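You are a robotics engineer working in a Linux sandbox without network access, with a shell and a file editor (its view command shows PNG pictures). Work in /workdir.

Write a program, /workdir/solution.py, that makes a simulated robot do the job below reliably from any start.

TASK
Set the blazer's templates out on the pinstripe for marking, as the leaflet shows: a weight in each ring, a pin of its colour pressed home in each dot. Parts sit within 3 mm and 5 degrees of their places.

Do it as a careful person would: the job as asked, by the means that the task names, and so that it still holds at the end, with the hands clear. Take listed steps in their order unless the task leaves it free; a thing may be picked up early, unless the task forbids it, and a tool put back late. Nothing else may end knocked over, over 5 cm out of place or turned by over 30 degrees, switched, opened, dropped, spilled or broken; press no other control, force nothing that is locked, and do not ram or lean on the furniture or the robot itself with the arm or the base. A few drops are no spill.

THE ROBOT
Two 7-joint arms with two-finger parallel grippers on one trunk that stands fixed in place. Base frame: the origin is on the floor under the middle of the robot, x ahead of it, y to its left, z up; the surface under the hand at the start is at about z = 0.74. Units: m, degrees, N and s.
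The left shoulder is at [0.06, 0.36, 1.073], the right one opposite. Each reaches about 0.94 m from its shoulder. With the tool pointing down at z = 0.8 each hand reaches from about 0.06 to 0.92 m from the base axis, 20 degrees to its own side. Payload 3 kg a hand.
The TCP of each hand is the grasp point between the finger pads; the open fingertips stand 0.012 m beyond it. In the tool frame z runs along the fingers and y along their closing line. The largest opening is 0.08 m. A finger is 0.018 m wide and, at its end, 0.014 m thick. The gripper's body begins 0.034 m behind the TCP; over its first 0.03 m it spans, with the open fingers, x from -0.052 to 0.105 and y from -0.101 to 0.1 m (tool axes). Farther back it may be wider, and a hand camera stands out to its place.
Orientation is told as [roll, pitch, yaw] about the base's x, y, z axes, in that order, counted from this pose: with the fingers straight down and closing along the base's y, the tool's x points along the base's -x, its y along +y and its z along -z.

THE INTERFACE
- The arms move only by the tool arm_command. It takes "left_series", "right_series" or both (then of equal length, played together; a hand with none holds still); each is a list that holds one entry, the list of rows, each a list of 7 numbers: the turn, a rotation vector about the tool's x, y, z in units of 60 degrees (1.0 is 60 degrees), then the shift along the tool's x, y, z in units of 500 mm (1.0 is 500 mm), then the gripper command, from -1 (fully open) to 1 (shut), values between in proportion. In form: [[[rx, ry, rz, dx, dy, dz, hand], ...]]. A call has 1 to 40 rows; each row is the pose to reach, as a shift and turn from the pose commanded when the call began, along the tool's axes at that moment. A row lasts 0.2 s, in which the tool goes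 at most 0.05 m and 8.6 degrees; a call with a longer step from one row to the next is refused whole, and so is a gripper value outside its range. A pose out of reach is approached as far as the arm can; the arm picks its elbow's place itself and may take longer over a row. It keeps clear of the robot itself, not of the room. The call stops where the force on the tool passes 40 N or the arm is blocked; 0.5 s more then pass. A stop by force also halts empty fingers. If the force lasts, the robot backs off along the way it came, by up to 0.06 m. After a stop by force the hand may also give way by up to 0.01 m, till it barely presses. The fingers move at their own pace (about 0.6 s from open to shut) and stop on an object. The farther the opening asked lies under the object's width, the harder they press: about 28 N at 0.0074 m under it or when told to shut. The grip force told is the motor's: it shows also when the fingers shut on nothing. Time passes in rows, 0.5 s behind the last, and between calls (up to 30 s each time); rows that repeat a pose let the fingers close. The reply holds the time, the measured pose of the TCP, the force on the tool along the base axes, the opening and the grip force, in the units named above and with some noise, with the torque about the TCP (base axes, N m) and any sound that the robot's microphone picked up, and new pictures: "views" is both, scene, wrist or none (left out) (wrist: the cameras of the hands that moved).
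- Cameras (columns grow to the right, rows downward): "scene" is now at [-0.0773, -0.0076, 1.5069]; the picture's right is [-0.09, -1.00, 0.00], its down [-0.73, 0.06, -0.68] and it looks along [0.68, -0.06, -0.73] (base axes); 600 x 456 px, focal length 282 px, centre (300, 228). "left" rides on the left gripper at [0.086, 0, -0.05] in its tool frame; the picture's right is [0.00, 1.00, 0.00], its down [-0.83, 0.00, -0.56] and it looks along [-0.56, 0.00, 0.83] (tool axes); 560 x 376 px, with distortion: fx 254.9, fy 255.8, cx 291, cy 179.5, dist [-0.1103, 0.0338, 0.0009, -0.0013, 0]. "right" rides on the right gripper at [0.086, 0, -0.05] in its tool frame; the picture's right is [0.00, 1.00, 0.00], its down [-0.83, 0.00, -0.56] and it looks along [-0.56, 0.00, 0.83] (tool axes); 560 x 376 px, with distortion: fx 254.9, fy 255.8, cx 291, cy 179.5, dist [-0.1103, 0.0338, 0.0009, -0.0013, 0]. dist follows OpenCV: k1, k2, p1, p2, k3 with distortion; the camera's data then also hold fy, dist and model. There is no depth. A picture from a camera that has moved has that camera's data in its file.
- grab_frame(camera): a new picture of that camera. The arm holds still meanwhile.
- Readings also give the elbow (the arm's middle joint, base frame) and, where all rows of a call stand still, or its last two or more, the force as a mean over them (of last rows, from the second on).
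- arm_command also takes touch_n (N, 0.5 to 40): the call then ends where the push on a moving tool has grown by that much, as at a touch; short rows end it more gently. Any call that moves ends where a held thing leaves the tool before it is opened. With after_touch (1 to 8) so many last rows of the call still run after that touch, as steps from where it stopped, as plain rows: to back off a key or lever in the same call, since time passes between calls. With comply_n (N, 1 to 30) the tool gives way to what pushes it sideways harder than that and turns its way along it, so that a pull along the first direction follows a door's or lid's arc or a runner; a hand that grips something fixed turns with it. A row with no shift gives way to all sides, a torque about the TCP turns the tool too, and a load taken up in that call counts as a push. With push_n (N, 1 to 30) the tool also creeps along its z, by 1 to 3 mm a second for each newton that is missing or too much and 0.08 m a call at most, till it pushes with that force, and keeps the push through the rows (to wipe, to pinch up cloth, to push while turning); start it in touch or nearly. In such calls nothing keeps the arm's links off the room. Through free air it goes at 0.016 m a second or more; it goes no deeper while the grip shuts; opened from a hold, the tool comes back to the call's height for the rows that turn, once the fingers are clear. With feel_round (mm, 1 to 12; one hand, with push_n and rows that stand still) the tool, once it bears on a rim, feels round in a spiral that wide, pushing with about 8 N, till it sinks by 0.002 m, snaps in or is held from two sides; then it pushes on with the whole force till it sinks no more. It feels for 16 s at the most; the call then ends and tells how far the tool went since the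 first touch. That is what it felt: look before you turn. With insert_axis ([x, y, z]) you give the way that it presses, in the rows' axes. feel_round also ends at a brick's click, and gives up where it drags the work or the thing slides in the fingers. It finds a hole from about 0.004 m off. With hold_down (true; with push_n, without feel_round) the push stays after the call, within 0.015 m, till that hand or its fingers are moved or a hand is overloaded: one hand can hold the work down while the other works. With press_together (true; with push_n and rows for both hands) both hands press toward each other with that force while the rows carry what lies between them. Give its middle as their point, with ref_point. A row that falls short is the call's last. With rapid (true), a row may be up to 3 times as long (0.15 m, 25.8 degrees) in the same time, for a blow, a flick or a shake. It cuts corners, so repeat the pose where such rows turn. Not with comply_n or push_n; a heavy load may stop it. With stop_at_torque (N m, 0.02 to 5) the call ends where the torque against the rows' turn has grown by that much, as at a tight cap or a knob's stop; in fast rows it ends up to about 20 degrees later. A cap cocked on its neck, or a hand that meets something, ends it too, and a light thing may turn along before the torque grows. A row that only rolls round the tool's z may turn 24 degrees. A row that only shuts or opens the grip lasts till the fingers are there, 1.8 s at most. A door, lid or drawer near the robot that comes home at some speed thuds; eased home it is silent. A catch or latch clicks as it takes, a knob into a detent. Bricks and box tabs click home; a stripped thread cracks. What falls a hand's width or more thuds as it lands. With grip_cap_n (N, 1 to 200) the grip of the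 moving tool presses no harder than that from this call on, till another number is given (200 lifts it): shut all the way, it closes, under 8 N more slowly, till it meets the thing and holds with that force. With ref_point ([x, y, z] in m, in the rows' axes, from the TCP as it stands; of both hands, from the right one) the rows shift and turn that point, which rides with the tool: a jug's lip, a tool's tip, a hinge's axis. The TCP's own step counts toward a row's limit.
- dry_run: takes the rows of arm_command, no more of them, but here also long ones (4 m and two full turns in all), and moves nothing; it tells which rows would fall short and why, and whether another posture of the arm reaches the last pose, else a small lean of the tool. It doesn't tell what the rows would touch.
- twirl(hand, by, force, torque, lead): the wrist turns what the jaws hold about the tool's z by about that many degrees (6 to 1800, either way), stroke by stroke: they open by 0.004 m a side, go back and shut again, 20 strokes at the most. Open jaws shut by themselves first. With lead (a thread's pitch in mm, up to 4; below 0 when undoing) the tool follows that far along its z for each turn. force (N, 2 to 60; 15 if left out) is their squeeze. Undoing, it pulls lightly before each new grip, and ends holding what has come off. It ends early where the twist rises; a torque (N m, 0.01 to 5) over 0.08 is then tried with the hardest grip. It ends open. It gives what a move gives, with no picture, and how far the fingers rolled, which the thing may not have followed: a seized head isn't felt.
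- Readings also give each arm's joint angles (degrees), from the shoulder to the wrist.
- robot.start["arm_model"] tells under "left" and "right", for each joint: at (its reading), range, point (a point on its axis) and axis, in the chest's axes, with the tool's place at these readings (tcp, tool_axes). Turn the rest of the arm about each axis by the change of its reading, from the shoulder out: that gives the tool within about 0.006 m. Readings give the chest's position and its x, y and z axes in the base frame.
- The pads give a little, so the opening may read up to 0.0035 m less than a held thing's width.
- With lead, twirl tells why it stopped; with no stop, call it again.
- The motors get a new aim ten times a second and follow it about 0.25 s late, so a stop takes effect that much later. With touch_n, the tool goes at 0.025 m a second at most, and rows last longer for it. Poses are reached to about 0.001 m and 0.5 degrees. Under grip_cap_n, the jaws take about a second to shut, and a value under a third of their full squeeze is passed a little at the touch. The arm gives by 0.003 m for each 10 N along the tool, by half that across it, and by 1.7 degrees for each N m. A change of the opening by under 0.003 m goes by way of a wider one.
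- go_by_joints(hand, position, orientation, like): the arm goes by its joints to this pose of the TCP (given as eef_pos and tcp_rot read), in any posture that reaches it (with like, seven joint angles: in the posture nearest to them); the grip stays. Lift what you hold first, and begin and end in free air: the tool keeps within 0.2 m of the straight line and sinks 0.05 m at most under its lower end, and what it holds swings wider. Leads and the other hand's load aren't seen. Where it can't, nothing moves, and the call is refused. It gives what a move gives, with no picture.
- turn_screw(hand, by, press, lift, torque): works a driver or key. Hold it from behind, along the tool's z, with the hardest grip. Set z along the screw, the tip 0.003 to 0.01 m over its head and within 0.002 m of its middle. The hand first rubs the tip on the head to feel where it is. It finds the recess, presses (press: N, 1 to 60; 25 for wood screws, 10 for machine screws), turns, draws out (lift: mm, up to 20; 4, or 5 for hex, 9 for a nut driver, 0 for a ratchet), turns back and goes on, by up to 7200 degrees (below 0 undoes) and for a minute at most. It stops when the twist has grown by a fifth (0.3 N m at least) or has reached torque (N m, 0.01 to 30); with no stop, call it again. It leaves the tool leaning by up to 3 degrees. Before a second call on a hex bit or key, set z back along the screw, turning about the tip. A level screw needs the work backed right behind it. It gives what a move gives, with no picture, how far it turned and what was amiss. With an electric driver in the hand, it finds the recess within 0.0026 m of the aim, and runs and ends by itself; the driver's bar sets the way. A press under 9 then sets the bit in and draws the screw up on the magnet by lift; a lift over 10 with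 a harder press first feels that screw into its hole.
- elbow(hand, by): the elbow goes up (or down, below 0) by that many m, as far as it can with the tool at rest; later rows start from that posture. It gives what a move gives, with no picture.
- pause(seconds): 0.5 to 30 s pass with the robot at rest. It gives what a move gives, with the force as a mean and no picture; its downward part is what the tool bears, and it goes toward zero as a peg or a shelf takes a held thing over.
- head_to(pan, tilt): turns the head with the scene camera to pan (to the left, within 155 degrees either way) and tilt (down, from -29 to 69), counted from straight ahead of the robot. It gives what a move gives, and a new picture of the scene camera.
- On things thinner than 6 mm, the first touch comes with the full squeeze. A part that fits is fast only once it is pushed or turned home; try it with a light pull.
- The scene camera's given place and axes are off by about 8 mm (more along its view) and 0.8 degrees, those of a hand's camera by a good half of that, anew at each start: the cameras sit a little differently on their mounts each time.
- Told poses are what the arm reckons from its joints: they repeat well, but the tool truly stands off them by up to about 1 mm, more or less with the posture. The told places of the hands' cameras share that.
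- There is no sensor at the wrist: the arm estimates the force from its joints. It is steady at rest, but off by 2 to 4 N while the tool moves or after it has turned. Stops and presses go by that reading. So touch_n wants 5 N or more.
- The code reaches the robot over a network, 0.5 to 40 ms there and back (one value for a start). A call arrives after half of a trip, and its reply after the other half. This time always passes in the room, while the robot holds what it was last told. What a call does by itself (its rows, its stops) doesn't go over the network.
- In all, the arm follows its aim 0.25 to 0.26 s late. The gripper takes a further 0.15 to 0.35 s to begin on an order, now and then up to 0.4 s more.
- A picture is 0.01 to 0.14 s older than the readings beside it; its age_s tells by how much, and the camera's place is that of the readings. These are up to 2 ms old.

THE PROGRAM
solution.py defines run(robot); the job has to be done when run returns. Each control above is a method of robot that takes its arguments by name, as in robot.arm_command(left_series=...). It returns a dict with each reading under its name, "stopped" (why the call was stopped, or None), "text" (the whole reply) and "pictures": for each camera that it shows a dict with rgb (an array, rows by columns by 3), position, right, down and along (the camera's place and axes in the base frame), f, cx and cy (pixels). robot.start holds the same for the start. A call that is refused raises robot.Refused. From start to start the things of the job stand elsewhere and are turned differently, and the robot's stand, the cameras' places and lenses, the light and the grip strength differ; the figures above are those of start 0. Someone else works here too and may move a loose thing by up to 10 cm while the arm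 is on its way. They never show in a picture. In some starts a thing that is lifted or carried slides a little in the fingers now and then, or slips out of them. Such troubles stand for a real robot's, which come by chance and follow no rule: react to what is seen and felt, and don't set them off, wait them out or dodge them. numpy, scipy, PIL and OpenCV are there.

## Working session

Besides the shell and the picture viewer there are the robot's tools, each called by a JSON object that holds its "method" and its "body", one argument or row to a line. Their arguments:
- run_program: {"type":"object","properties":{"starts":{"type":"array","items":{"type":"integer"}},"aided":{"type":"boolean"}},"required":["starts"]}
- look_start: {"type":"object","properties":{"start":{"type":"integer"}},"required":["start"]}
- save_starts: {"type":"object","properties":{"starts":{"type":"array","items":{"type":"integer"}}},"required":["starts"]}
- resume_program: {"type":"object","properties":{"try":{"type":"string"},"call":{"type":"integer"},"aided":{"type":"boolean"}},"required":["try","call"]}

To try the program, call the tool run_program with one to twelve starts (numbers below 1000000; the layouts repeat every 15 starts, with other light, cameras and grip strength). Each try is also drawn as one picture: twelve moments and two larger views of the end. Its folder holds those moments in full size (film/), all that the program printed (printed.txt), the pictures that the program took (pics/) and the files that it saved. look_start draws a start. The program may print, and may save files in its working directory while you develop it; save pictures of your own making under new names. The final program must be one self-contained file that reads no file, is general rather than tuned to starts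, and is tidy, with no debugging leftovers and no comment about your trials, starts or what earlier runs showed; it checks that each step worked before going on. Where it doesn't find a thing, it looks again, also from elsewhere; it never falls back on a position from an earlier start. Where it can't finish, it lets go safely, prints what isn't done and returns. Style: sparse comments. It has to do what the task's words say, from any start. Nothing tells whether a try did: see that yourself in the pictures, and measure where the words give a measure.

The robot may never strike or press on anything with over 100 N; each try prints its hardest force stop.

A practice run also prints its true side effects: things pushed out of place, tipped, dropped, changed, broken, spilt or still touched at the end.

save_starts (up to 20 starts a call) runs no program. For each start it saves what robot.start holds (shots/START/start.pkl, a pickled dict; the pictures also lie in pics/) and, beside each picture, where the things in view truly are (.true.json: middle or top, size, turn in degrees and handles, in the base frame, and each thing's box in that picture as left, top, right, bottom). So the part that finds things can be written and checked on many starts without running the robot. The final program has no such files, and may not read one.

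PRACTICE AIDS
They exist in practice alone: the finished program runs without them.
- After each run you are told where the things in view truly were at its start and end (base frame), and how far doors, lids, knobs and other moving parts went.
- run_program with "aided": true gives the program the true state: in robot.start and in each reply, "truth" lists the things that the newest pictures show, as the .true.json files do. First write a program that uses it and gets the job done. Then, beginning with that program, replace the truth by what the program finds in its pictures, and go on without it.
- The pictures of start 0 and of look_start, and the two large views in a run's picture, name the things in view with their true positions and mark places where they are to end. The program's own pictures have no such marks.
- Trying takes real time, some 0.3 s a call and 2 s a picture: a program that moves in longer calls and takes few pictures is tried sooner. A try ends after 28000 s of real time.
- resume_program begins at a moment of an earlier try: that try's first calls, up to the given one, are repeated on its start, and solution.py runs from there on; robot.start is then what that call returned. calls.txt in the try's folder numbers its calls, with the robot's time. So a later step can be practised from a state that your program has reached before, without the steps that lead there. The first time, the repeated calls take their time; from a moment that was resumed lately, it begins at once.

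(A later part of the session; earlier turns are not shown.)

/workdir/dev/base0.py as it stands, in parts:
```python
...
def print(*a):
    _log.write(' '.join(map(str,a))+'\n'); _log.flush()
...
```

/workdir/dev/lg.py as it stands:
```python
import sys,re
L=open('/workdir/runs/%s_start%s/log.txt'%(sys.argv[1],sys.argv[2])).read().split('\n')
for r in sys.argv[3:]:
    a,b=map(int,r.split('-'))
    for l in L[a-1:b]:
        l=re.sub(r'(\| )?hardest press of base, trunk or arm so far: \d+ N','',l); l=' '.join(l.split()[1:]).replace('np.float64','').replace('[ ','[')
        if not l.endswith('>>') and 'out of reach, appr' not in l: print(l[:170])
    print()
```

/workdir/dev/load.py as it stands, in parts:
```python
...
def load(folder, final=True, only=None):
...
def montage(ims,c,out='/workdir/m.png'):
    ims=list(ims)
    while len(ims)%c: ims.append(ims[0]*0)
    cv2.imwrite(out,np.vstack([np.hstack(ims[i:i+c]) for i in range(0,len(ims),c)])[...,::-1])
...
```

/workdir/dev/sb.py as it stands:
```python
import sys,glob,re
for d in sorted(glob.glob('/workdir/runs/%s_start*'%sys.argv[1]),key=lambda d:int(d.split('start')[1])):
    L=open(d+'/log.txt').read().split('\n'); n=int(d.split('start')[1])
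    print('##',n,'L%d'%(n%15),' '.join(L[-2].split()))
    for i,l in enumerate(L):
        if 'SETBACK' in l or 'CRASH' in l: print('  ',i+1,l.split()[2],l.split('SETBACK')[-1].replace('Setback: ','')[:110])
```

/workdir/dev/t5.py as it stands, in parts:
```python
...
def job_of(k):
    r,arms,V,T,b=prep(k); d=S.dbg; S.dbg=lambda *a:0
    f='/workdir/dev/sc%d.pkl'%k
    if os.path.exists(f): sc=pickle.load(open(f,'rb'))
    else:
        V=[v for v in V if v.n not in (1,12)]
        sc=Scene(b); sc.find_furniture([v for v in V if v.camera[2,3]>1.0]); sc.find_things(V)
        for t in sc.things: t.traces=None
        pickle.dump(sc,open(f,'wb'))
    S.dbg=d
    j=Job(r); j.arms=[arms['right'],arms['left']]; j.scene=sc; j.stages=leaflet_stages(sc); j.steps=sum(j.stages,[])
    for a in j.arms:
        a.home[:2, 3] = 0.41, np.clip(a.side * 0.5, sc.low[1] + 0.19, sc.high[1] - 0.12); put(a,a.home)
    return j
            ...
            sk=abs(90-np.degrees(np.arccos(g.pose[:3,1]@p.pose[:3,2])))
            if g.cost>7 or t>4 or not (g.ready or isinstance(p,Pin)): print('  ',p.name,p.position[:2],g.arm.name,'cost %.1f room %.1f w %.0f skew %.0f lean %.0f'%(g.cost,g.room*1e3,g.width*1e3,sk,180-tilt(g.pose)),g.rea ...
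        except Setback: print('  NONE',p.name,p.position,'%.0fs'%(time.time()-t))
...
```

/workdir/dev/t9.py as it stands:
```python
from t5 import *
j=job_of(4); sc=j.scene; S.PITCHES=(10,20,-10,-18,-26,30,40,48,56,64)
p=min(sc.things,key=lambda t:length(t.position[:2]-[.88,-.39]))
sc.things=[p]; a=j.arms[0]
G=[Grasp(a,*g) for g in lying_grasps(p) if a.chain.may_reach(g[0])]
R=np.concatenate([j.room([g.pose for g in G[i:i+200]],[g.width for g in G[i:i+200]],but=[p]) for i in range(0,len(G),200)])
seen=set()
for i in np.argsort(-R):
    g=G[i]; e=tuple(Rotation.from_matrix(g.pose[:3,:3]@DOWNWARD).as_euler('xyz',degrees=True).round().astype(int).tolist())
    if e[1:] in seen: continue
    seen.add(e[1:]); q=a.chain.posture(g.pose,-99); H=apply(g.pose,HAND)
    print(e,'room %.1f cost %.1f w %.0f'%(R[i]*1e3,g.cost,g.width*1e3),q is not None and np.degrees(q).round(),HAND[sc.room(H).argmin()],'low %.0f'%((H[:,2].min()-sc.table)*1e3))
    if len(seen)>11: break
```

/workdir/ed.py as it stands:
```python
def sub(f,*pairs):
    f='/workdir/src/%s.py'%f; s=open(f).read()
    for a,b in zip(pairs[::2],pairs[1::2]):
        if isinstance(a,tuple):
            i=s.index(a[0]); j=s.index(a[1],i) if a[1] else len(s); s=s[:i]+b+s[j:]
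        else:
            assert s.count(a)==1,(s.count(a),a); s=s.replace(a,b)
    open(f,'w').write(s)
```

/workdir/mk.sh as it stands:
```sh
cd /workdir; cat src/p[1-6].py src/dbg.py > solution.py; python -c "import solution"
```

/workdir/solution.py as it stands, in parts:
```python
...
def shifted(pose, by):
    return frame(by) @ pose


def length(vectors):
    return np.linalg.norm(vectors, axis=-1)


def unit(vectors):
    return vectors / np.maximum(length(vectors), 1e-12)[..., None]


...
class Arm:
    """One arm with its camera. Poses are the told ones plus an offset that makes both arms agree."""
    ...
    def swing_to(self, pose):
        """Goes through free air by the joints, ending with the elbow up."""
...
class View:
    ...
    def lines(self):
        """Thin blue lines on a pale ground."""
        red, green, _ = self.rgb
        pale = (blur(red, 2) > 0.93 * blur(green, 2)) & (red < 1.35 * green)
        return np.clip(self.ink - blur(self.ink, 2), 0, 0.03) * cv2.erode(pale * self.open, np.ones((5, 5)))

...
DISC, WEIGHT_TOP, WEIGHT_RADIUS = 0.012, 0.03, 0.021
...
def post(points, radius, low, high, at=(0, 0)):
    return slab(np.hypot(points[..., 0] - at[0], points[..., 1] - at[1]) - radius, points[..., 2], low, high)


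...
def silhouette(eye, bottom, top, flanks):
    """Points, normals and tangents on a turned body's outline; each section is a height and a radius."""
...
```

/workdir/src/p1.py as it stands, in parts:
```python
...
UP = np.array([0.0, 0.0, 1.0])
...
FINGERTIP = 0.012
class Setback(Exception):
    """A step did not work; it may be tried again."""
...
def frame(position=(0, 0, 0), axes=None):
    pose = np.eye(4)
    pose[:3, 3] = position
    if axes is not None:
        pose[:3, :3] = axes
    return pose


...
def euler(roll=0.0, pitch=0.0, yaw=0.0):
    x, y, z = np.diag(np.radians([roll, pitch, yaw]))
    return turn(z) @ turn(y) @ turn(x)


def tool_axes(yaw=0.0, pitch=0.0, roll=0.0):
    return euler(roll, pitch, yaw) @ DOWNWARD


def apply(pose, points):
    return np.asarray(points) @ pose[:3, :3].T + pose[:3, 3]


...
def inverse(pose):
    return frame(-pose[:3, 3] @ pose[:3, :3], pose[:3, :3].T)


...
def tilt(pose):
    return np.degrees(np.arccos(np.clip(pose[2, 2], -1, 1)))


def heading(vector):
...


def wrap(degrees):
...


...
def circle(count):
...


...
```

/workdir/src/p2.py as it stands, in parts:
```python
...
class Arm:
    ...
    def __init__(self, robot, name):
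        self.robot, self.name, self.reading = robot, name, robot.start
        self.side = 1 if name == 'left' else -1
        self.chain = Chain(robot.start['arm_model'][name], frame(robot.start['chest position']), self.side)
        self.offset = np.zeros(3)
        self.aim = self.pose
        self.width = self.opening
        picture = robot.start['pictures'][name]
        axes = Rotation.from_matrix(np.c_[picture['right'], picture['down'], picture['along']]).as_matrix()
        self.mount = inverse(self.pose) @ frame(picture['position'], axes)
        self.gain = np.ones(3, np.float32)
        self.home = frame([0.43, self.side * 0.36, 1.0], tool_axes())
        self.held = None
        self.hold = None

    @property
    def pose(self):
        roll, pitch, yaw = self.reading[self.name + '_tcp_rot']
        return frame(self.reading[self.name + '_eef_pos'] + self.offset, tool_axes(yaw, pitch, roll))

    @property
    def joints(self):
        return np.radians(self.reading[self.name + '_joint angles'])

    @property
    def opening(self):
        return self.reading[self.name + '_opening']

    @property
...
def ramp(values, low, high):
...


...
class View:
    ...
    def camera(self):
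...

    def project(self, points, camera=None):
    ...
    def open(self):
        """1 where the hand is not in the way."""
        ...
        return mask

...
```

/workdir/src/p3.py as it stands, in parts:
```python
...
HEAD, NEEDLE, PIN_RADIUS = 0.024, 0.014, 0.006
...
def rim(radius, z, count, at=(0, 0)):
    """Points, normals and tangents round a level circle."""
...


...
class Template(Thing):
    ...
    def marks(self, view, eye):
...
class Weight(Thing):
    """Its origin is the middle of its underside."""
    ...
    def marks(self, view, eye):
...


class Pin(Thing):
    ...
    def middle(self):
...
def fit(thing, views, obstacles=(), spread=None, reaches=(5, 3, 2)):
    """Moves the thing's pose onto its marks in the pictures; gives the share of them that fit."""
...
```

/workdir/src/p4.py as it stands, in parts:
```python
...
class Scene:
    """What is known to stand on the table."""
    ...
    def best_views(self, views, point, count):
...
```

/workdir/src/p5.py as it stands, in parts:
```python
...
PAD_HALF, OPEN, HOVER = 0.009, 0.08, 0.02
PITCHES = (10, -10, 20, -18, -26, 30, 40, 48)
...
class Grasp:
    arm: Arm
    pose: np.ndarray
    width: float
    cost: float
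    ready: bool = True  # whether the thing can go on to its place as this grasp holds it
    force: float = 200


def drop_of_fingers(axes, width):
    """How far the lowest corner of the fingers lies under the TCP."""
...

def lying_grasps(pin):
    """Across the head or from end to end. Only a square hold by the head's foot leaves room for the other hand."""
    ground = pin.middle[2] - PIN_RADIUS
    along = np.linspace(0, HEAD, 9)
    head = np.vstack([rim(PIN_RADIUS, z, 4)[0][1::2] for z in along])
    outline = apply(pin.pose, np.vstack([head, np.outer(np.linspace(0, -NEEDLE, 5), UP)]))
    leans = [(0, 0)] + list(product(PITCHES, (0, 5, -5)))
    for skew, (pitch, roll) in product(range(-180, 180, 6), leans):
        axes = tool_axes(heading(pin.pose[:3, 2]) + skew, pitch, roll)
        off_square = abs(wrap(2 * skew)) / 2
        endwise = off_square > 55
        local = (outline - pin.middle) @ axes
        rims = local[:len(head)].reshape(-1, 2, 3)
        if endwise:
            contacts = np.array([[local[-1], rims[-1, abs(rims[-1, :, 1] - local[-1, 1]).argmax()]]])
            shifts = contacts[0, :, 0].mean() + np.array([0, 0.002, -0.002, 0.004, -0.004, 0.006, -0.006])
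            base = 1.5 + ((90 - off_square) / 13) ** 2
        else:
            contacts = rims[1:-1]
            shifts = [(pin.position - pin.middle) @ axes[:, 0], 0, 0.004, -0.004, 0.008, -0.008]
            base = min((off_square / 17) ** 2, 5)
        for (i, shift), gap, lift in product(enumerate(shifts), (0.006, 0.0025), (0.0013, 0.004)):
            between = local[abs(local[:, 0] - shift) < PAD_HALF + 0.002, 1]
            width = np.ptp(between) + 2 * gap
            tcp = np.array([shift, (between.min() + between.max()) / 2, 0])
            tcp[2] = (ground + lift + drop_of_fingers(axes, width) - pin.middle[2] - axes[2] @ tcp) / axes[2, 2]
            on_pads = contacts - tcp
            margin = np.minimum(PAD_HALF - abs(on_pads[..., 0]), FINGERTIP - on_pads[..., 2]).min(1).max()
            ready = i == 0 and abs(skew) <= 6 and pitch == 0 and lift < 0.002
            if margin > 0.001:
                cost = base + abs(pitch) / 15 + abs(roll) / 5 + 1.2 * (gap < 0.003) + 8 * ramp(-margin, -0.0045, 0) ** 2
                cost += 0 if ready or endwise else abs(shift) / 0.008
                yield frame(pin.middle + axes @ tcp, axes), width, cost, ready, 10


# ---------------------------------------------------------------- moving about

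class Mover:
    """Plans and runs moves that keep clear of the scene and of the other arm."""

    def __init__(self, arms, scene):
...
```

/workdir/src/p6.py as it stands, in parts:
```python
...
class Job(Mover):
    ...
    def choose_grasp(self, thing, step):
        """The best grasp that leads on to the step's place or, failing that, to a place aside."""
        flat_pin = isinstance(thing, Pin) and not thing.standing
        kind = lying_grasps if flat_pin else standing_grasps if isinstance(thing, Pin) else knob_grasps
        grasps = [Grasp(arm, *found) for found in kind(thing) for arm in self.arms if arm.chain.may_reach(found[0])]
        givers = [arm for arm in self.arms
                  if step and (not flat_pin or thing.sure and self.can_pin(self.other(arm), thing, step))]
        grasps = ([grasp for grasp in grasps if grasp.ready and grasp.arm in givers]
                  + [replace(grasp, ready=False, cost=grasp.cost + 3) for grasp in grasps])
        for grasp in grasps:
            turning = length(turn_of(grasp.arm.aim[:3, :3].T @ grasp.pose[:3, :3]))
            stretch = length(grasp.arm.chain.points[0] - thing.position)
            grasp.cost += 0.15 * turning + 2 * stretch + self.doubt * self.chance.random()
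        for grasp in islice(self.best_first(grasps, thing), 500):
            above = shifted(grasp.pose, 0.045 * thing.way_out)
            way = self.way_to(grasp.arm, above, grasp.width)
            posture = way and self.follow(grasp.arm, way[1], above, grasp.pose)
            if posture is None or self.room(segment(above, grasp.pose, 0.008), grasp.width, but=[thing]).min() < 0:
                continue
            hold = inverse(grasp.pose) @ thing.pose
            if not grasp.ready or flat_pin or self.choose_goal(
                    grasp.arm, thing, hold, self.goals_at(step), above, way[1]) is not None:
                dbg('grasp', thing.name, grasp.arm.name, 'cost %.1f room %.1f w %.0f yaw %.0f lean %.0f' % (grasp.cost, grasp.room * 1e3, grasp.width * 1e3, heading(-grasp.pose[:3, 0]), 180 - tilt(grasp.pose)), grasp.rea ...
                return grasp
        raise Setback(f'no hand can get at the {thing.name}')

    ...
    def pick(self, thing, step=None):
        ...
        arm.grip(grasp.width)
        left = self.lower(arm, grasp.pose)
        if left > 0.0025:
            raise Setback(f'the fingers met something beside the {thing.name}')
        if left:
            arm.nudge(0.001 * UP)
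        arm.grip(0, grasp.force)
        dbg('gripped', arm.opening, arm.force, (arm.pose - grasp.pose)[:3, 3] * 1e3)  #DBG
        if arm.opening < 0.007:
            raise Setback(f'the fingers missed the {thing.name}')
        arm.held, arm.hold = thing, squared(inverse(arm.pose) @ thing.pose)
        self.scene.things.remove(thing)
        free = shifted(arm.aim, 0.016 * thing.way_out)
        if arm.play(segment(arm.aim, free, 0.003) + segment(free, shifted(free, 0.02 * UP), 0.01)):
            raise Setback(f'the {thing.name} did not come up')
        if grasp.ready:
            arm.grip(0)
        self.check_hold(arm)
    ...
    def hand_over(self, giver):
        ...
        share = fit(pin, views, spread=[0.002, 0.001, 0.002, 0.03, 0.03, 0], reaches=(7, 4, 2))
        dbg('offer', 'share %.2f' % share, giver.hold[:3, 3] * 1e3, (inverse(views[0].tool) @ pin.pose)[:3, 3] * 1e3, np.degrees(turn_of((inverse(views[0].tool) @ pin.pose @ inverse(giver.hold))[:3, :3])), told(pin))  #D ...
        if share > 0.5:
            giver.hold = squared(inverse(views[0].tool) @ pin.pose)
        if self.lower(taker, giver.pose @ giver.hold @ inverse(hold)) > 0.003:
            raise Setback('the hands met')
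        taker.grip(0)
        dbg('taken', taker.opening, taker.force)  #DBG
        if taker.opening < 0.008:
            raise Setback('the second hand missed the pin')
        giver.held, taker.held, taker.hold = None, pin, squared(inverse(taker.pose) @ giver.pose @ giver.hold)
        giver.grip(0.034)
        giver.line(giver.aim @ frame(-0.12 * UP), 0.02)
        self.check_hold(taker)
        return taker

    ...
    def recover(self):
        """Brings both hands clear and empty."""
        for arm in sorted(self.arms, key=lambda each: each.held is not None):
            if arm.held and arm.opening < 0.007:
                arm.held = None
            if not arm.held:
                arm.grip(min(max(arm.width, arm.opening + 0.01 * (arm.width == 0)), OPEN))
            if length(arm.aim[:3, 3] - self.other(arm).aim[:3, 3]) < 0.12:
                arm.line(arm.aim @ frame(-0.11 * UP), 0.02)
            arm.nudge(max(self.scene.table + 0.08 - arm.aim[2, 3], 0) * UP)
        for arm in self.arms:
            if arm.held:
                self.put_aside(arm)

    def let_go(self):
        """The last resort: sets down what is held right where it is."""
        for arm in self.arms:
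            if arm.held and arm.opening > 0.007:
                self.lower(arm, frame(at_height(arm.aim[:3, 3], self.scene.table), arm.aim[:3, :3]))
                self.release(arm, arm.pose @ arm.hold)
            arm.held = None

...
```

```bash
cd /workdir && cat > /tmp/e6.py <<'E'
import sys; sys.path.insert(0,'/workdir')
from ed import sub
sub('p5', ('def lying_grasps', '# ---------------------------------------------------------------- moving'), '''def lying_grasps(pin):
    """Across the head, from end to end or by the needle.

    Only a square hold by the head's foot leaves room for the other hand.
    """
    ground = pin.middle[2] - PIN_RADIUS
    head = np.vstack([rim(PIN_RADIUS, z, 4)[0][1::2] for z in np.linspace(0, HEAD, 9)])
    outline = apply(pin.pose, np.vstack([head, np.outer(np.linspace(0, -NEEDLE, 5), UP)]))
    leans = [(0, 0)] + list(product(PITCHES, (0, 5, -5)))
    for skew, (pitch, roll) in product(range(-180, 180, 6), leans):
        axes = tool_axes(heading(pin.pose[:3, 2]) + skew, pitch, roll)
        off_square = abs(wrap(2 * skew)) / 2
        local = (outline - pin.middle) @ axes
        rims, needle = local[:len(head)].reshape(-1, 2, 3), local[len(head):]
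        if off_square > 55:
            ends = np.array([[needle[-1], rims[-1, abs(rims[-1, :, 1] - needle[-1, 1]).argmax()]]])
            holds = [('ends', ends, ends[0, :, 0].mean() + shift, 1.5 + ((90 - off_square) / 13) ** 2)
                     for shift in np.linspace(-0.006, 0.006, 7)]
        else:
            askew = min((off_square / 17) ** 2, 5)
            holds = [('foot', rims[1:-1], needle[0, 0], askew)]
            holds += [('head', rims[1:-1], shift, askew + abs(shift) / 0.008) for shift in np.linspace(-0.008, 0.008, 5)]
            beside_head = np.sign(needle[-1, 0]) * (abs(rims[0, :, 0]).max() + PAD_HALF + 0.0025)
            holds += [('needle', needle[1:-1, None], beside_head, askew + 9)]
        for (part, contacts, shift, cost), gap, lift in product(holds, (0.006, 0.0025), (0.0013, 0.004)):
            between = local[abs(local[:, 0] - shift) < PAD_HALF + 0.002, 1]
            if not len(between):
                continue
            width = np.ptp(between) + 2 * gap
            tcp = np.array([shift, (between.min() + between.max()) / 2, 0])
            tcp[2] = (ground + lift + drop_of_fingers(axes, width) - pin.middle[2] - axes[2] @ tcp) / axes[2, 2]
            on_pads = contacts - tcp
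            margin = np.minimum(PAD_HALF - abs(on_pads[..., 0]), FINGERTIP - on_pads[..., 2]).min(1).max()
            ready = part == 'foot' and abs(skew) <= 6 and pitch == 0 and lift < 0.002
            if margin > 0.001:
                cost += abs(pitch) / 15 + abs(roll) / 5 + 1.2 * (gap < 0.003) + 8 * ramp(-margin, -0.0045, 0) ** 2
                cost += 1.5 * (part == 'foot' and not ready)
                yield frame(pin.middle + axes @ tcp, axes), width, cost, ready, 10, part != 'needle'


''', "    force: float = 200\n", "    force: float = 200\n    felt: bool = True  # whether the part between the fingers is thick enough to show in the opening\n")
sub('p2', '''        self.held = None
        self.hold = None
''', '''        self.held, self.hold, self.feels_hold = None, None, True
''', '''    @property
    def at_home''', '''    @property
    def shut_on_nothing(self):
        return self.feels_hold and self.opening < 0.007

    @property
    def at_home''')
sub('p6', '''        if arm.opening < 0.007:
            raise Setback(f'the fingers missed''', '''        arm.feels_hold = grasp.felt
        if arm.shut_on_nothing:
            raise Setback(f'the fingers missed''', '''        if arm.opening < 0.007:
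            raise Setback(f'the {arm.held.name} slipped''', '''        if arm.shut_on_nothing:
            raise Setback(f'the {arm.held.name} slipped''', "        if taker.opening < 0.008:\n", "        taker.feels_hold = True\n        if taker.shut_on_nothing:\n",
"if arm.held and arm.opening < 0.007:", "if arm.shut_on_nothing:", "if arm.held and arm.opening > 0.007:", "if arm.held and not arm.shut_on_nothing:",
"180 - tilt(grasp.pose)), grasp.ready)", "180 - tilt(grasp.pose)), grasp.ready, '' if grasp.felt else 'NEEDLE')")
E
python /tmp/e6.py; sh mk.sh; cd dev; sed -i "s/,g.ready,'%.0fs'%t)/,g.ready,g.felt,'%.0fs'%t)/; s/g.cost>7 or t>4/g.cost>10.5/" t5.py; (python t5.py 1 4 6 8 9 > a.txt & python t5.py 10 11 12 14 > b.txt; wait); cat a.txt b.txt
```

```text
== 1 13
   blue [ 0.8  -0.12] right cost 13.5 room 2.8 w 38 skew 54 lean 10 False True 4s
== 4 13
   flap [0.65 0.31] left cost 4.4 room 26.0 w 40 skew 0 lean 0 False True 5s
  NONE red [ 0.88 -0.39  0.75] 2s
== 6 13
   blue [ 0.58 -0.53] right cost 10.7 room 3.9 w 32 skew 24 lean 18 False True 3s
== 8 13
   red [ 0.88 -0.33] right cost 11.9 room 9.5 w 50 skew 84 lean 40 False True 2s
== 9 13
   weight [ 0.9  -0.25] right cost 13.9 room 2.0 w 40 skew 0 lean 26 True True 2s
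== 10 13
   red [ 0.74 -0.06] right cost 13.2 room 4.1 w 49 skew 66 lean 10 False True 5s
== 11 13
   red [ 0.73 -0.11] right cost 12.3 room 2.4 w 38 skew 54 lean 0 False True 5s
== 12 13
   red [ 0.8  -0.01] right cost 16.4 room 0.2 w 50 skew 88 lean 10 False True 3s
== 14 13
   red [0.73 0.03] left cost 16.5 room 2.3 w 38 skew 54 lean 0 False True 8s
```

```bash
cd /workdir/dev; sed -i 's/,56,64)/)/; s/len(seen)>11/len(seen)>5/' t9.py; python t9.py; python - <<'E'
from load import *
r,arms,V,T=load('/workdir/runs/012_start19')
c=np.array([.889,-.395,.746])
sc=Scene(frame([.61,-.135,.758],euler(yaw=-90)))
vs=sc.best_views(V,c,2)
montage([v.raw for v in vs],2)
E
```

```text
(0, -10, 31) room -2.7 cost 20.1 w 10 [ -4.  72.   1.  53.   6.  48. -39.] [-0.02  0.07 -0.03] low 28
(0, -18, 37) room -5.8 cost 11.0 w 42 [ -6.  76.   3.  46.  13.  46. -51.] [-0.02  0.07 -0.03] low 13
(0, -26, 31) room -8.8 cost 11.5 w 37 [ -7.  72.   5.  56.  20.  32. -53.] [-0.02  0.08 -0.03] low -1
(0, 10, -155) room -10.0 cost 16.6 w 16 [  -4.   71.    1.   54.    5.   47. -212.] [ 0.02 -0.07 -0.03] low 45
(0, -10, 25) room -10.0 cost 17.8 w 9 [ -4.  71.   1.  54.   5.  47. -32.] [-0.02  0.07 -0.03] low 28
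(0, 20, -149) room -10.2 cost 12.4 w 30 [  -6.   74.    3.   51.   14.   40. -226.] [ 0.02 -0.08 -0.03] low 40
```

View /workdir/m.png

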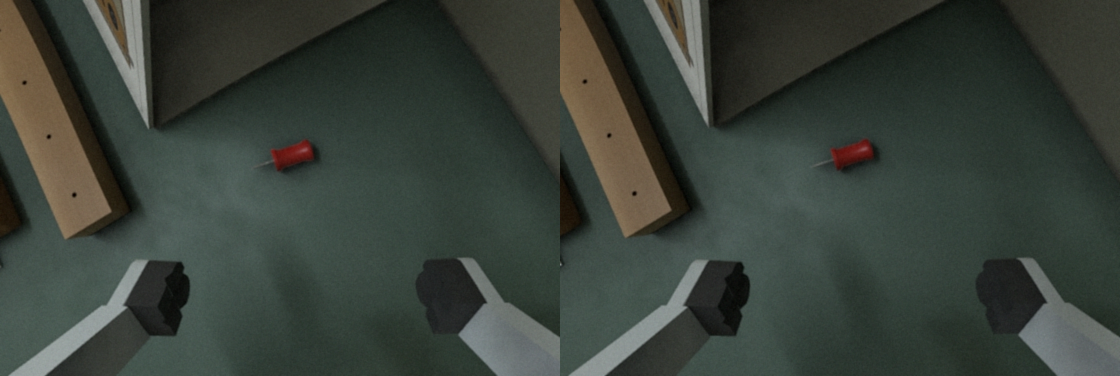

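```bash
cd /workdir && cat > /tmp/e7.py <<'E'
import sys; sys.path.insert(0,'/workdir')
from ed import sub
sub('p5', '''        room = np.minimum(self.scene.room(body, but), body[..., 2] - self.scene.table).min(1) - 0.004
''', '''        room = self.scene.room(body, but).min(1)
        room = np.maximum(room - 0.004, (room + 0.001) / 6)  # the body's margin is given up only at need
        room = np.minimum(room, body[..., 2].min(1) - self.scene.table - 0.004)
''', "grasp.cost += 7 * ramp(-room, -0.004, 0) ** 2 + ramp(-room, -0.015, 0)", "grasp.cost += np.interp(room, (0, 0.001, 0.002, 0.004, 0.015), (16, 5, 2.6, 0.7, 0))")
E
python /tmp/e7.py; sh mk.sh; cd dev; (python t5.py 4 > a.txt & python t5.py 12 > b.txt; wait); cat a.txt b.txt
```

```text
== 4 13
   flap [0.65 0.31] left cost 4.4 room 26.0 w 40 skew 0 lean 0 False True 5s
   red [ 0.88 -0.39] right cost 35.6 room 0.4 w 17 skew 42 lean 10 False False 2s
== 12 13
   red [ 0.8  -0.01] right cost 16.0 room 0.9 w 50 skew 84 lean 10 False True 2s
```

{"method": "run_program", "body": {
  "starts": [19,17],
  "aided": true
}}

```text
start 19: the program ran to its end; ended at 1699 s after 981 calls; force stops 0; side effects: none; picture: runs/013_start19/film.png
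truly, at the start (base frame, m): collar template middle [0.719, 0.177, 0.75], turned -5.0 degrees; cloth weight middle [0.878, 0.15, 0.755], turned 143.0 degrees; flap template middle [0.644, 0.305, 0.75], turned -172.0 degrees; cloth weight middle [0.825, 0.285, 0.755], turned 40.0 degrees; cuff template middle [0.56, -0.578, 0.75], turned -143.0 degrees; cloth weight middle [0.77, 0.032, 0.755], turned 78.0 degrees; lapel template middle [0.618, -0.423, 0.75], turned 179.0 degrees; cloth weight middle [0.758, -0.123, 0.755], turned 32.0 degrees; red marking pin middle [0.723, 0.022, 0.762], turned 56.0 degrees; blue marking pin middle [0.773, -0.047, 0.746], turned -5.0 degrees; blue marking pin middle [0.864, -0.448, 0.746], turned 176.0 degrees; red marking pin middle [0.728, -0.325, 0.746], turned 174.0 degrees; red marking pin middle [0.889, -0.395, 0.746], turned 78.0 degrees; large button back middle [0.625, 0.385, 0.747], turned 90.0 degrees; small button back middle [0.55, 0.39, 0.747], turned 164.0 degrees; leaflet middle [0.92, -0.124, 0.873], turned -89.0 degrees
truly, at the end (base frame, m): collar template middle [0.662, -0.051, 0.768], turned -90.0 degrees; cloth weight middle [0.878, 0.15, 0.755], turned 143.0 degrees; flap template middle [0.663, -0.251, 0.768], turned -90.0 degrees; cloth weight middle [0.825, 0.285, 0.755], turned 40.0 degrees; cuff template middle [0.558, -0.025, 0.768], turned -90.0 degrees; cloth weight middle [0.77, 0.032, 0.755], turned 78.0 degrees; lapel template middle [0.559, -0.224, 0.768], turned -90.0 degrees; cloth weight middle [0.758, -0.123, 0.755], turned 32.0 degrees; red marking pin middle [0.666, 0.0, 0.765], turned 55.0 degrees; blue marking pin middle [0.397, 0.003, 0.746], turned 87.0 degrees; blue marking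 pin middle [0.864, -0.448, 0.746], turned 176.0 degrees; red marking pin middle [0.563, 0.323, 0.746], turned 82.0 degrees; red marking pin middle [0.399, 0.18, 0.746], turned 91.0 degrees; large satin button shell middle [0.53, 0.475, 0.745], turned 90.0 degrees; small button back middle [0.525, 0.545, 0.747], turned -159.0 degrees; small satin button shell middle [0.527, 0.615, 0.745], turned 90.0 degrees
Not done: blue pin in the flap, blue pin in the cuff, red pin in the lapel, red pin in the lapel, weight on the flap, weight on the collar, weight on the lapel, weight on the cuff.

start 17: the program ran to its end; ended at 1312 s after 749 calls; force stops 0; side effects: none; picture: runs/013_start17/film.png
truly, at the start (base frame, m): collar template middle [0.631, 0.144, 0.75], turned 9.0 degrees; cloth weight middle [0.893, 0.128, 0.755], turned -172.0 degrees; flap template middle [0.542, 0.281, 0.75], turned -150.0 degrees; cloth weight middle [0.849, 0.264, 0.755], turned -149.0 degrees; cuff template middle [0.751, -0.566, 0.75], turned 137.0 degrees; cloth weight middle [0.806, -0.07, 0.755], turned 91.0 degrees; lapel template middle [0.641, -0.42, 0.75], turned 177.0 degrees; cloth weight middle [0.825, -0.144, 0.755], turned -122.0 degrees; red marking pin middle [0.806, -0.343, 0.764], turned 95.0 degrees; blue marking pin middle [0.819, -0.453, 0.746], turned 89.0 degrees; blue marking pin middle [0.898, -0.426, 0.746], turned -153.0 degrees; red marking pin middle [0.792, -0.208, 0.746], turned -178.0 degrees; red marking pin middle [0.581, -0.348, 0.761], turned -103.0 degrees
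truly, at the end (base frame, m): collar template middle [0.712, -0.052, 0.768], turned -90.0 degrees; cloth weight middle [0.612, 0.015, 0.776], turned 143.0 degrees; flap template middle [0.713, -0.252, 0.768], turned -90.0 degrees; cloth weight middle [0.709, -0.288, 0.776], turned -43.0 degrees; cuff template middle [0.608, -0.025, 0.768], turned -90.0 degrees; cloth weight middle [0.711, -0.098, 0.776], turned 121.0 degrees; lapel template middle [0.609, -0.224, 0.768], turned -90.0 degrees; cloth weight middle [0.608, -0.282, 0.776], turned 178.0 degrees; red marking pin middle [0.594, -0.198, 0.765], turned 54.0 degrees; blue marking pin middle [0.702, -0.206, 0.765], turned 0.0 degrees; blue marking pin middle [0.612, -0.071, 0.765], turned 166.0 degrees; red marking pin middle [0.716, 0.0, 0.765], turned -1.0 degrees; red marking pin middle [0.59, -0.159, 0.765], turned -86.0 degrees; small button back middle [0.575, 0.545, 0.747], turned -159.0 degrees; large satin button shell middle [0.58, 0.475, 0.745], turned 90.0 degrees; small satin button shell middle [0.577, 0.615, 0.745], turned 90.0 degrees
Not done: weight on the flap.
```

```bash
cd /workdir; python dev/sb.py 013; cat > dev/odd.sh <<'E'
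cat /workdir/runs/$1_*/log.txt | grep -E '>>|POSTURE' | sed 's/.*>> //; s/.*POSTURE.*/POSTURE/; s/[0-9.]\+/N/g' | cut -c1-110 | sort | uniq -c | sort -rn | head -12
E
sh dev/odd.sh 013
```

```text
## 17 L2 1312 c749 v169 cpu 70
   133 v107  the weight on the flap does not sit right.
   168 v138  the weight on the flap does not sit right.
   179 v159  the weight on the flap does not sit right.
## 19 L4 1700 c971 v239 cpu 111
   18 v22  the right arm was stopped: stopped in row 1 (right hand): the held thing left the tool; the commanded pose is
   70 v74  a move was refused: it found no way there; nothing moved.
   71 v74  While clearing up: the blue cannot be brought there.
   72 v74  While clearing up: the blue cannot be brought there.
   81 v87  a move was refused: it found no way there; nothing moved.
   82 v87  While clearing up: the blue cannot be brought there.
   83 v87  While clearing up: the blue cannot be brought there.
   103 v106  the right arm was stopped: stopped (right hand): the held thing left the tool; the commanded pose is now the 
   112 v120  the right arm was stopped: stopped in row 3 (right hand): the held thing left the tool; the commanded pose is
   120 v134  a move was refused: it found no way there; nothing moved.
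   121 v134  While clearing up: the blue cannot be brought there.
   122 v134  While clearing up: the blue cannot be brought there.
   131 v147  a move was refused: it found no way there; nothing moved.
   132 v147  While clearing up: the blue cannot be brought there.
   133 v147  While clearing up: the blue cannot be brought there.
   148 v164  a move was refused: it found no way there; nothing moved.
   149 v164  While clearing up: the red cannot be brought there.
   150 v164  While clearing up: the red cannot be brought there.
   159 v177  a move was refused: it found no way there; nothing moved.
   160 v177  While clearing up: the red cannot be brought there.
   161 v177  While clearing up: the red cannot be brought there.
   170 v190  a move was refused: it found no way there; nothing moved.
   171 v190  While clearing up: the blue cannot be brought there.
   172 v190  While clearing up: the blue cannot be brought there.
   181 v203  a move was refused: it found no way there; nothing moved.
   182 v203  While clearing up: the blue cannot be brought there.
   183 v203  While clearing up: the blue cannot be brought there.
   192 v216  a move was refused: it found no way there; nothing moved.
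   193 v216  While clearing up: the red cannot be brought there.
   194 v216  While clearing up: the red cannot be brought there.
   203 v229  a move was refused: it found no way there; nothing moved.
   204 v229  While clearing up: the red cannot be brought there.
   205 v229  While clearing up: the red cannot be brought there.
      8 stopped in row N (left hand): the force on the tool changed by as much as was asked; the commanded pose now li
      6 heard: snap
      2 stopped in row N (right hand): the held thing left the tool; the commanded pose is now the measured one
      2 stopped in row N (right hand): the force on the tool changed by as much as was asked; the commanded pose now l
      1 stopped (right hand): the held thing left the tool; the commanded pose is now the measured one
      1 POSTURE
```

```bash
cd /workdir; python dev/lg.py 013 19 14-19 66-70 96-112; python dev/lg.py 013 17 126-133 162-168; grep POSTURE runs/013*/log.txt; python - <<'E'
import numpy as np
np.set_printoptions(precision=2,suppress=True,linewidth=150)
for s in (17,19):
    L=[l.split() for l in open('/workdir/runs/013_start%d/joints.txt'%s)]
    J=np.array([l[2:] for l in L if l[0]=='J'],float)
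    print(len(J),'err',J[:,2:8].mean(0),J[:,2:8].std(0),abs(J[:,2:8]).max(0),'dq',np.percentile(abs(J[:,8:15]-J[:,15:22]).max(1),[50,90,99,100]))
    P=np.array([a[2:]+b[2:] for a,b in zip(L,L[1:]) if a[0]=='J' and b[0]=='R' and a[1]==b[1] and abs(float(a[-1])-float(b[-1]))>8],float)
    n=P.shape[1]//2; print(' next R err',P[:,n+2:n+5].std(0),'slope',[np.polyfit(P[:,2+i],P[:,n+2+i],1)[0].round(2) for i in range(6)])
    print(' dt',np.percentile([float(b[2])-float(a[2]) for a,b in zip(L,L[1:]) if b[0]=='J'],[10,50,90]))
E
```

```text
c68 v21 grasp flap right cost 1.2 room 26.0 w 40 yaw -0 lean 0 True
c71 v22 hover share 0.96 [0.24 -1.14 0. ] @[390 7 751] t0 ERR [-0.5 -0.2 0.7] y0 t0
c75 v22 gripped 0.0146 [0.1 0. -0.7] [0.34 -0.18 0.29]
c80 v22 >> stopped in row 1 (right hand): the held thing left the tool; the commanded pose is now the measured one
c80 v22 SETBACK Setback: the right arm was stopped: stopped in row 1 (right hand): the held thing left the tool; the commanded pose is now the measured one.
c110 v32 scene 13 12 col[718 179] lap[607 -414] cuf[557 -581] fla[655 -231] wei[758 -123] wei[770 31] wei[878 150] wei[825 285] red[727 -331] red[884 -395] red[722 21] bl

c276 v73 needle ((1.5805564633148532), (0.1320235577170305)) @[395 3 747] t90 ERR [0.1 0.7 0.5] y0 t90
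c277 v73 grasp blue left cost 1.2 room 26.0 w 24 yaw 0 lean 0 True
c280 v74 hover share 0.93 [-0.84 -0.27 0. ] @[394 2 747] t89 ERR [-0.8 0.5 0.8] y1 t90
c284 v74 gripped 0.0117 [-0.3 0.1 0.2] [-0.21 -0. -0.11]
c287 v74 SETBACK Setback: a move was refused: it found no way there; nothing moved.

c410 v103 ===== red pin in the lapel
c415 v105 study 0.9726027397260274 @[728 -325 747] t90 ERR [-0. -0.4 0.8] y-0 t90
c415 v105 needle ((1.8423295262700923), (0.007134018963283723)) @[728 -325 747] t90 ERR [-0. -0.4 0.8] y-0 t90
c416 v105 grasp red right cost 6.7 room 4.5 w 50 yaw -6 lean 0 False
c419 v106 hover share 1.00 [0.37 0.35 0. ] @[728 -325 747] t91 ERR [0.2 -0. 0.7] y1 t90
c423 v106 gripped 0.0376 [0.6 0.6 0.1] [0.55 -0.57 0.01]
c426 v106 >> stopped (right hand): the held thing left the tool; the commanded pose is now the measured one
c426 v106 SETBACK Setback: the right arm was stopped: stopped (right hand): the held thing left the tool; the commanded pose is now the measured one.
c462 v117 scene 13 12 fla[662 -243] col[664 -50] lap[550 -234] cuf[557 -29] red[666 0] wei[758 -123] wei[770 32] wei[878 150] wei[825 284] red[884 -394] red[568 323] blu[
c462 v117 ===== red pin in the lapel
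c470 v119 study 1.0 @[889 -395 746] t90 ERR [-0.2 -0.2 0.2] y1 t90
c470 v119 needle ((1.3057699111554295), (0.09769332945304662)) @[889 -395 746] t90 ERR [-0.2 -0.2 0.2] y1 t90
c471 v119 grasp red right cost 20.9 room 1.2 w 50 yaw -119 lean 48 False
c474 v120 hover share 1.00 [0.09 0.25 0. ] @[889 -395 746] t91 ERR [-0.1 -0. 0.1] y-0 t90
c478 v120 gripped 0.0367 [-1. 1.4 -1.2] [0.1 0.1 0.26]
c480 v120 >> stopped in row 3 (right hand): the held thing left the tool; the commanded pose is now the measured one
c480 v120 SETBACK Setback: the right arm was stopped: stopped in row 3 (right hand): the held thing left the tool; the commanded pose is now the measured one.

c472 v99 grasp weight right cost 3.8 room 3.7 w 26 yaw -0 lean 0 True
c474 v100 hover share 0.59 [-0.31 0.2 0. ] @[825 -143 755] t0 ERR [-0. 0.5 -0.1] t0
c478 v100 gripped 0.0156 [0.3 0.2 -0.8] [-0.35 -0.03 0.37]
c484 v101 in hand weight share 0.84 [-0.4 0. 27.37] [-1.18 0.06 27.54] turn [0. -0.05 0. ] @[710 -287 795] t0 ERR [0.5 -0.1 -1.2] t0
c487 v101 laid 0.0 [-1. 0.7 -0.8] [0.26 0.2 -0.37]
c493 v103 sits weight on the flap 2 share 0.53 [-1.12 -0.91 0. ] tilt 0.0 yaw 0.0 @[708 -285 776] t0 ERR [-0.6 0.8 -0.1] t0
c503 v107 sits weight on the flap 4 share 0.52 [-0.68 -0.21 0. ] tilt 0.0 yaw 0.0 @[709 -286 776] t0 ERR [0.1 0.3 -0.1] t0
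c503 v107 SETBACK Setback: the weight on the flap does not sit right.

c623 v131 hover share 0.62 [0.47 -0.77 0. ] @[440 -1 755] t0 ERR [0.3 -0.8 -0.1] t0
c627 v131 gripped 0.0153 [0.4 -0.2 0.7] [-0.24 0.14 0.17]
c633 v132 in hand weight share 0.72 [-0.27 0. 27.17] [-0.6 0.12 27.28] turn [0.06 -0.05 -0. ] @[709 -286 796] t0 ERR [0.4 0.3 -0.4] t0
c636 v132 laid 0.0 [0.3 0.1 -1.6] [-0.57 0.38 -0.2 ]
c642 v134 sits weight on the flap 2 share 0.52 [0.53 -1.78 0. ] tilt 0.0 yaw -0.0 @[707 -287 776] t0 ERR [-0.5 0.1 -0.1] t0
c650 v138 sits weight on the flap 4 share 0.38 [0.36 -1.15 0. ] tilt 0.0 yaw -0.0 @[708 -287 776] t0 ERR [0.1 0.3 -0.1] t0
c650 v138 SETBACK Setback: the weight on the flap does not sit right.

runs/013_start19/log.txt: 1694 c968 v238 POSTURE [ 30.   3.  13. 131.  14.  62.  34.] [ 42.   3.   0. 131.  15.  62.  34.]
219 err [ 0.04 -0.05  0.14 -0.   -0.04 -0.  ] [0.34 0.37 0.31 0.14 0.14 0.15] [1.25 1.66 0.95 0.32 0.4  0.6 ] dq [1.   2.16 4.46 7.96]
 next R err [0.45 0.41 0.43] slope [np.float64(-0.89), np.float64(-0.66), np.float64(-1.15), np.float64(-1.0), np.float64(-0.77), np.float64(-0.64)]
 dt [1.6 2.6 4.2]
316 err [-0.08 -0.02 -0.   -0.01 -0.03  0.  ] [0.33 0.37 0.33 0.14 0.14 0.13] [1.26 1.48 0.86 0.4  0.4  0.38] dq [ 1.    2.57  4.49 12.75]
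 next R err [0.37 0.44 0.42] slope [np.float64(-0.99), np.float64(-0.97), np.float64(-0.72), np.float64(-0.82), np.float64(-0.51), np.float64(-0.37)]
 dt [1.7 2.6 4.2]
```

```bash
cd /workdir/dev; cat > tw.py <<'E'
from load import *
def crop(v,th,h=50,z=360):
    p=v.project(th.position+.008*UP); s=z/(2*h)
    im=cv2.resize(cv2.getRectSubPix(v.raw,(2*h,2*h),(float(p[0]),float(p[1]))),(z,z),interpolation=cv2.INTER_CUBIC)
    im=(255*(im/255)**.6).astype(np.uint8)
    f=lambda q:tuple(np.round((q-p+h)*s).astype(int).tolist())
    for img,kind,least,(l,n,t) in th.marks(v,apply(inverse(th.pose),v.camera[:3,3])):
        for q in v.project(apply(th.pose,l)): cv2.circle(im,f(q),2,(0,255,0),-1)
    for vv,l,px,w in th.traces:
        if vv is v:
            for q in px: cv2.circle(im,f(q),2,(255,0,255),-1)
    return im
if __name__=='__main__':
    r,arms,V,T=load('/workdir/runs/013_start17'); V={v.n:v for v in V}; ims=[]
    for n,c in ((100,(.825,-.144,.74)),(131,(.44,0,.74)),(102,(.709,-.286,.761)),(103,(.709,-.286,.761)),(137,(.708,-.287,.761)),(138,(.708,-.287,.761)),(101,(.71,-.287,.781)),(21,(.849,.264,.74))):
        w=Weight(frame(c)); print(n,fit(w,[V[n]],reaches=(7,4,2,2)),w.position*1e3); w.traces=getattr(w,'traces',[]); ims.append(crop(V[n],w,60))
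    montage(ims,4)
E
python tw.py
```

```text
100 0.625 [ 824.95 -143.41  740.  ]
131 0.625 [440.2   -0.74 740.  ]
102 0.75 [ 708.15 -284.47  761.  ]
103 0.625 [ 709.29 -285.71  761.  ]
137 0.53125 [ 708.54 -286.5   761.  ]
138 0.625 [ 709.1  -286.67  761.  ]
101 0.8421052631578947 [ 709.09 -286.17  781.  ]
21 0.9375 [848.49 264.72 740.  ]
```

View /workdir/m.png

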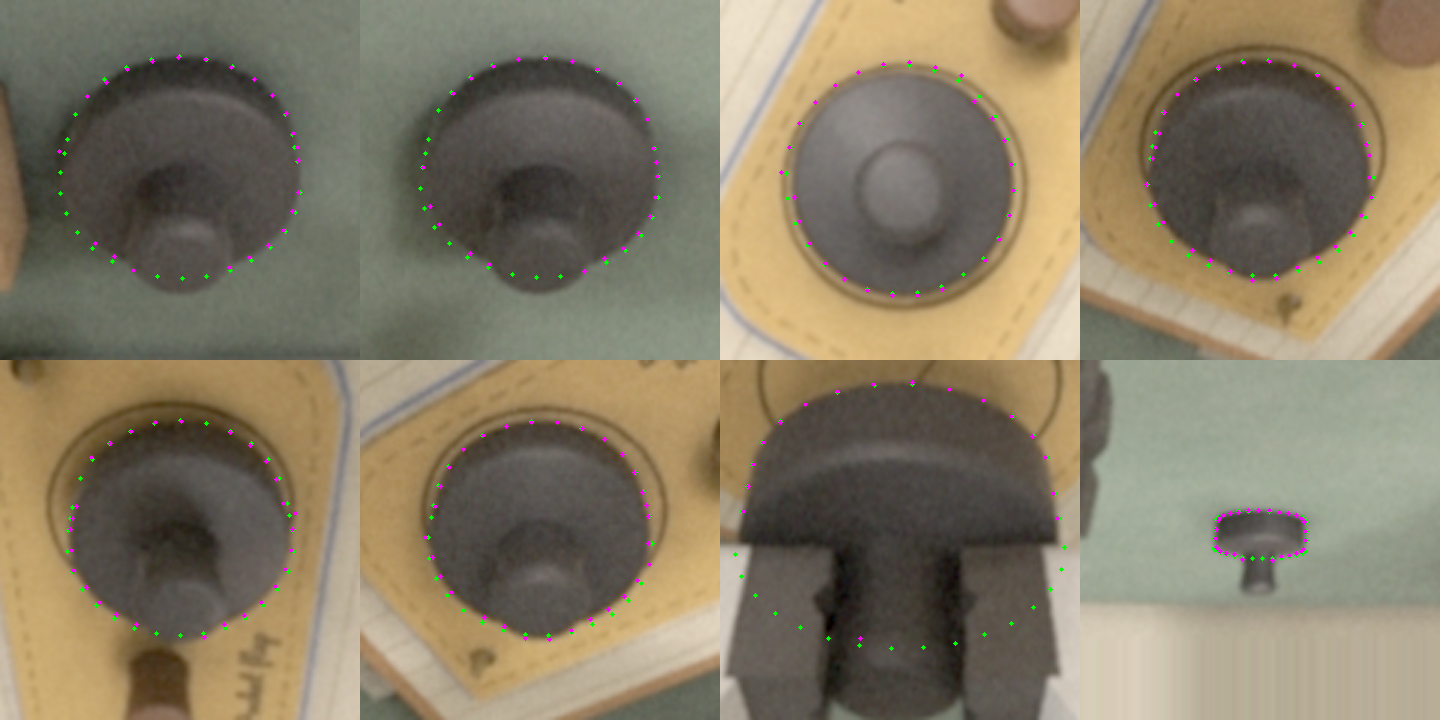

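```bash
cd /workdir && cat > /tmp/e8.py <<'E'
import sys; sys.path.insert(0,'/workdir')
from ed import sub
sub('p2', '''    @cached_property
    def table(self):''', '''    @cached_property
    def dark_bulk(self):
        """Darkness without the thin printed lines."""
        return cv2.morphologyEx(self.dark, cv2.MORPH_OPEN, cv2.getStructuringElement(cv2.MORPH_ELLIPSE, (7, 7)))

    @cached_property
    def table(self):''', '''        self.aim = self.pose
        jlog('J', self, pose, posture)  #DBG
        if self.reading['stopped']:
''', '''        self.aim = pose
        jlog('J', self, pose, posture)  #DBG
        if self.reading['stopped']:
            self.aim = self.pose
''')
sub('p3', ('''        yield view.dark, 'edge', 0.05, silhouette(eye''', 'class Pin'), '''        edge = silhouette(eye, (0.0005, WR[0]), (DISC - 0.0005, WR[1]), [(z, WR[0]) for z in (0.004, 0.008)])
        rays = edge[0, :, None] + unit(eye - edge[0])[:, None] * np.linspace(0.005, 0.04, 12)[:, None]
        yield view.dark_bulk, 'edge', 0.025, edge[:, post(rays, 0.01, DISC, WEIGHT_TOP).min(1) > 0.001]


WR = [0.021, 0.0203]
''')
E
python /tmp/e8.py; sh mk.sh; cd dev; cat > tw2.py <<'E'
from load import *
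import re
C=[]
for d in ('012_start21','012_start24','012_start25','012_start26','013_start17'):
    ls=[l for l in open('/workdir/runs/%s/log.txt'%d) if 'sits weight' in l and ' 2 share' in l][:4]
    r,arms,V,T=load('/workdir/runs/'+d); V={v.n:v for v in V}
    for l in ls:
        n=int(l.split()[2][1:]); c=np.array(re.findall(r'@\[([^\]]*)\]',l)[0].split(),float)/1e3
        t=min((t for t in V[n].truth if 'weight' in t['name']),key=lambda t:length(t['centre']-c))
        C.append(([V[n-1],V[n]],np.array(t['centre'])-.0153*UP))
    del V
for wr in ((21,21),(21,20.3),(20.7,20),(20.5,19.7),(20.7,19.4),(20.3,19.4)):
    S.WR[:]=np.array(wr)/1e3; o=[]
    for vs,c in C:
        w=Weight(frame(c+[.001,-.001,0])); s=fit(w,vs,reaches=(7,4,2,2)); o.append([s,np.median(abs(w.res)),w.res.mean(),length((w.position-c)[:2])*1e3])
    o=np.array(o); print(wr,o.mean(0),o.min(0),o.max(0))
E
python tw2.py; cd ..; cp solution.py /tmp/keep.py; cat src/p[12].py > solution.py; cat >> solution.py <<'E'
def jlog(*a): pass
def run(robot):
    R,L=Arm(robot,'right'),Arm(robot,'left')
    for a in (R,L): a.swing_to(a.home)
    R.swing_to(frame([.41,-.5,1.0],tool_axes()))
    for z0 in (.82,.79):
      s=frame([.394,0,z0],tool_axes(0)); L.swing_to(s)
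      for back in (0,20,35):
        o=''
        for z in (.825,.85):
            for x in (.42,.445,.495):
                try: L.swing_to(frame([x,0,z],euler(pitch=back)@tool_axes(-90,-45))); o+='Y'
                except Setback: o+='n'; continue
                try: L.swing_to(s)
                except Setback:
                    o+='(noback)'; L.swing_to(shifted(s,.1*UP)); L.swing_to(s)
            o+=' '
        print(z0,back,o)
E
```

```text
(21, 21) [0.78 0.44 0.07 0.54] [ 0.65  0.25 -0.22  0.04] [0.93 0.6  0.45 1.28]
(21, 20.3) [ 0.69  0.45 -0.44  0.53] [ 0.41  0.18 -0.79  0.1 ] [ 0.89  1.04 -0.01  1.12]
(20.7, 20) [ 0.56  0.74 -0.74  0.72] [ 0.31  0.3  -0.94  0.14] [ 0.69  1.18 -0.48  1.46]
(20.5, 19.7) [ 0.44  0.84 -0.83  1.09] [ 0.28  0.53 -1.17  0.53] [ 0.54  1.34 -0.39  2.16]
(20.7, 19.4) [ 0.36  0.94 -0.89  0.99] [ 0.28  0.45 -1.3   0.15] [ 0.5   1.57 -0.06  2.68]
(20.3, 19.4) [ 0.37  0.85 -0.65  1.41] [ 0.26  0.48 -1.19  0.19] [ 0.44  1.31 -0.21  2.87]
```

{"method": "run_program", "body": {
  "starts": [19],
  "aided": true
}}

```text
start 19: the program ran to its end; ended at 342 s after 77 calls; force stops 0; side effects: none; picture: runs/014_start19/film.png
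truly, at the start (base frame, m): collar template middle [0.719, 0.177, 0.75], turned -5.0 degrees; cloth weight middle [0.878, 0.15, 0.755], turned 143.0 degrees; flap template middle [0.644, 0.305, 0.75], turned -172.0 degrees; cloth weight middle [0.825, 0.285, 0.755], turned 40.0 degrees; cuff template middle [0.56, -0.578, 0.75], turned -143.0 degrees; cloth weight middle [0.77, 0.032, 0.755], turned 78.0 degrees; lapel template middle [0.618, -0.423, 0.75], turned 179.0 degrees; cloth weight middle [0.758, -0.123, 0.755], turned 32.0 degrees; red marking pin middle [0.723, 0.022, 0.762], turned 56.0 degrees; blue marking pin middle [0.773, -0.047, 0.746], turned -5.0 degrees; blue marking pin middle [0.864, -0.448, 0.746], turned 176.0 degrees; red marking pin middle [0.728, -0.325, 0.746], turned 174.0 degrees; red marking pin middle [0.889, -0.395, 0.746], turned 78.0 degrees; large button back middle [0.625, 0.385, 0.747], turned 90.0 degrees; small button back middle [0.55, 0.39, 0.747], turned 164.0 degrees; leaflet middle [0.92, -0.124, 0.873], turned -89.0 degrees
truly, at the end (base frame, m): collar template middle [0.719, 0.177, 0.75], turned -5.0 degrees; cloth weight middle [0.878, 0.15, 0.755], turned 143.0 degrees; flap template middle [0.644, 0.305, 0.75], turned -172.0 degrees; cloth weight middle [0.825, 0.285, 0.755], turned 40.0 degrees; cuff template middle [0.56, -0.578, 0.75], turned -143.0 degrees; cloth weight middle [0.77, 0.032, 0.755], turned 78.0 degrees; lapel template middle [0.618, -0.423, 0.75], turned 179.0 degrees; cloth weight middle [0.758, -0.123, 0.755], turned 32.0 degrees; red marking pin middle [0.723, 0.022, 0.762], turned 56.0 degrees; blue marking pin middle [0.773, -0.047, 0.746], turned -5.0 degrees; blue marking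 pin middle [0.864, -0.448, 0.746], turned 176.0 degrees; red marking pin middle [0.728, -0.325, 0.746], turned 174.0 degrees; red marking pin middle [0.889, -0.395, 0.746], turned 78.0 degrees; small button back middle [0.55, 0.39, 0.747], turned 164.0 degrees
0.82 0 YYY YYY 
0.82 20 YYY YYY 
0.82 35 YYY YYY 
0.79 0 YYY YYY 
0.79 20 YYY YYY 
0.79 35 YYY YYY
```

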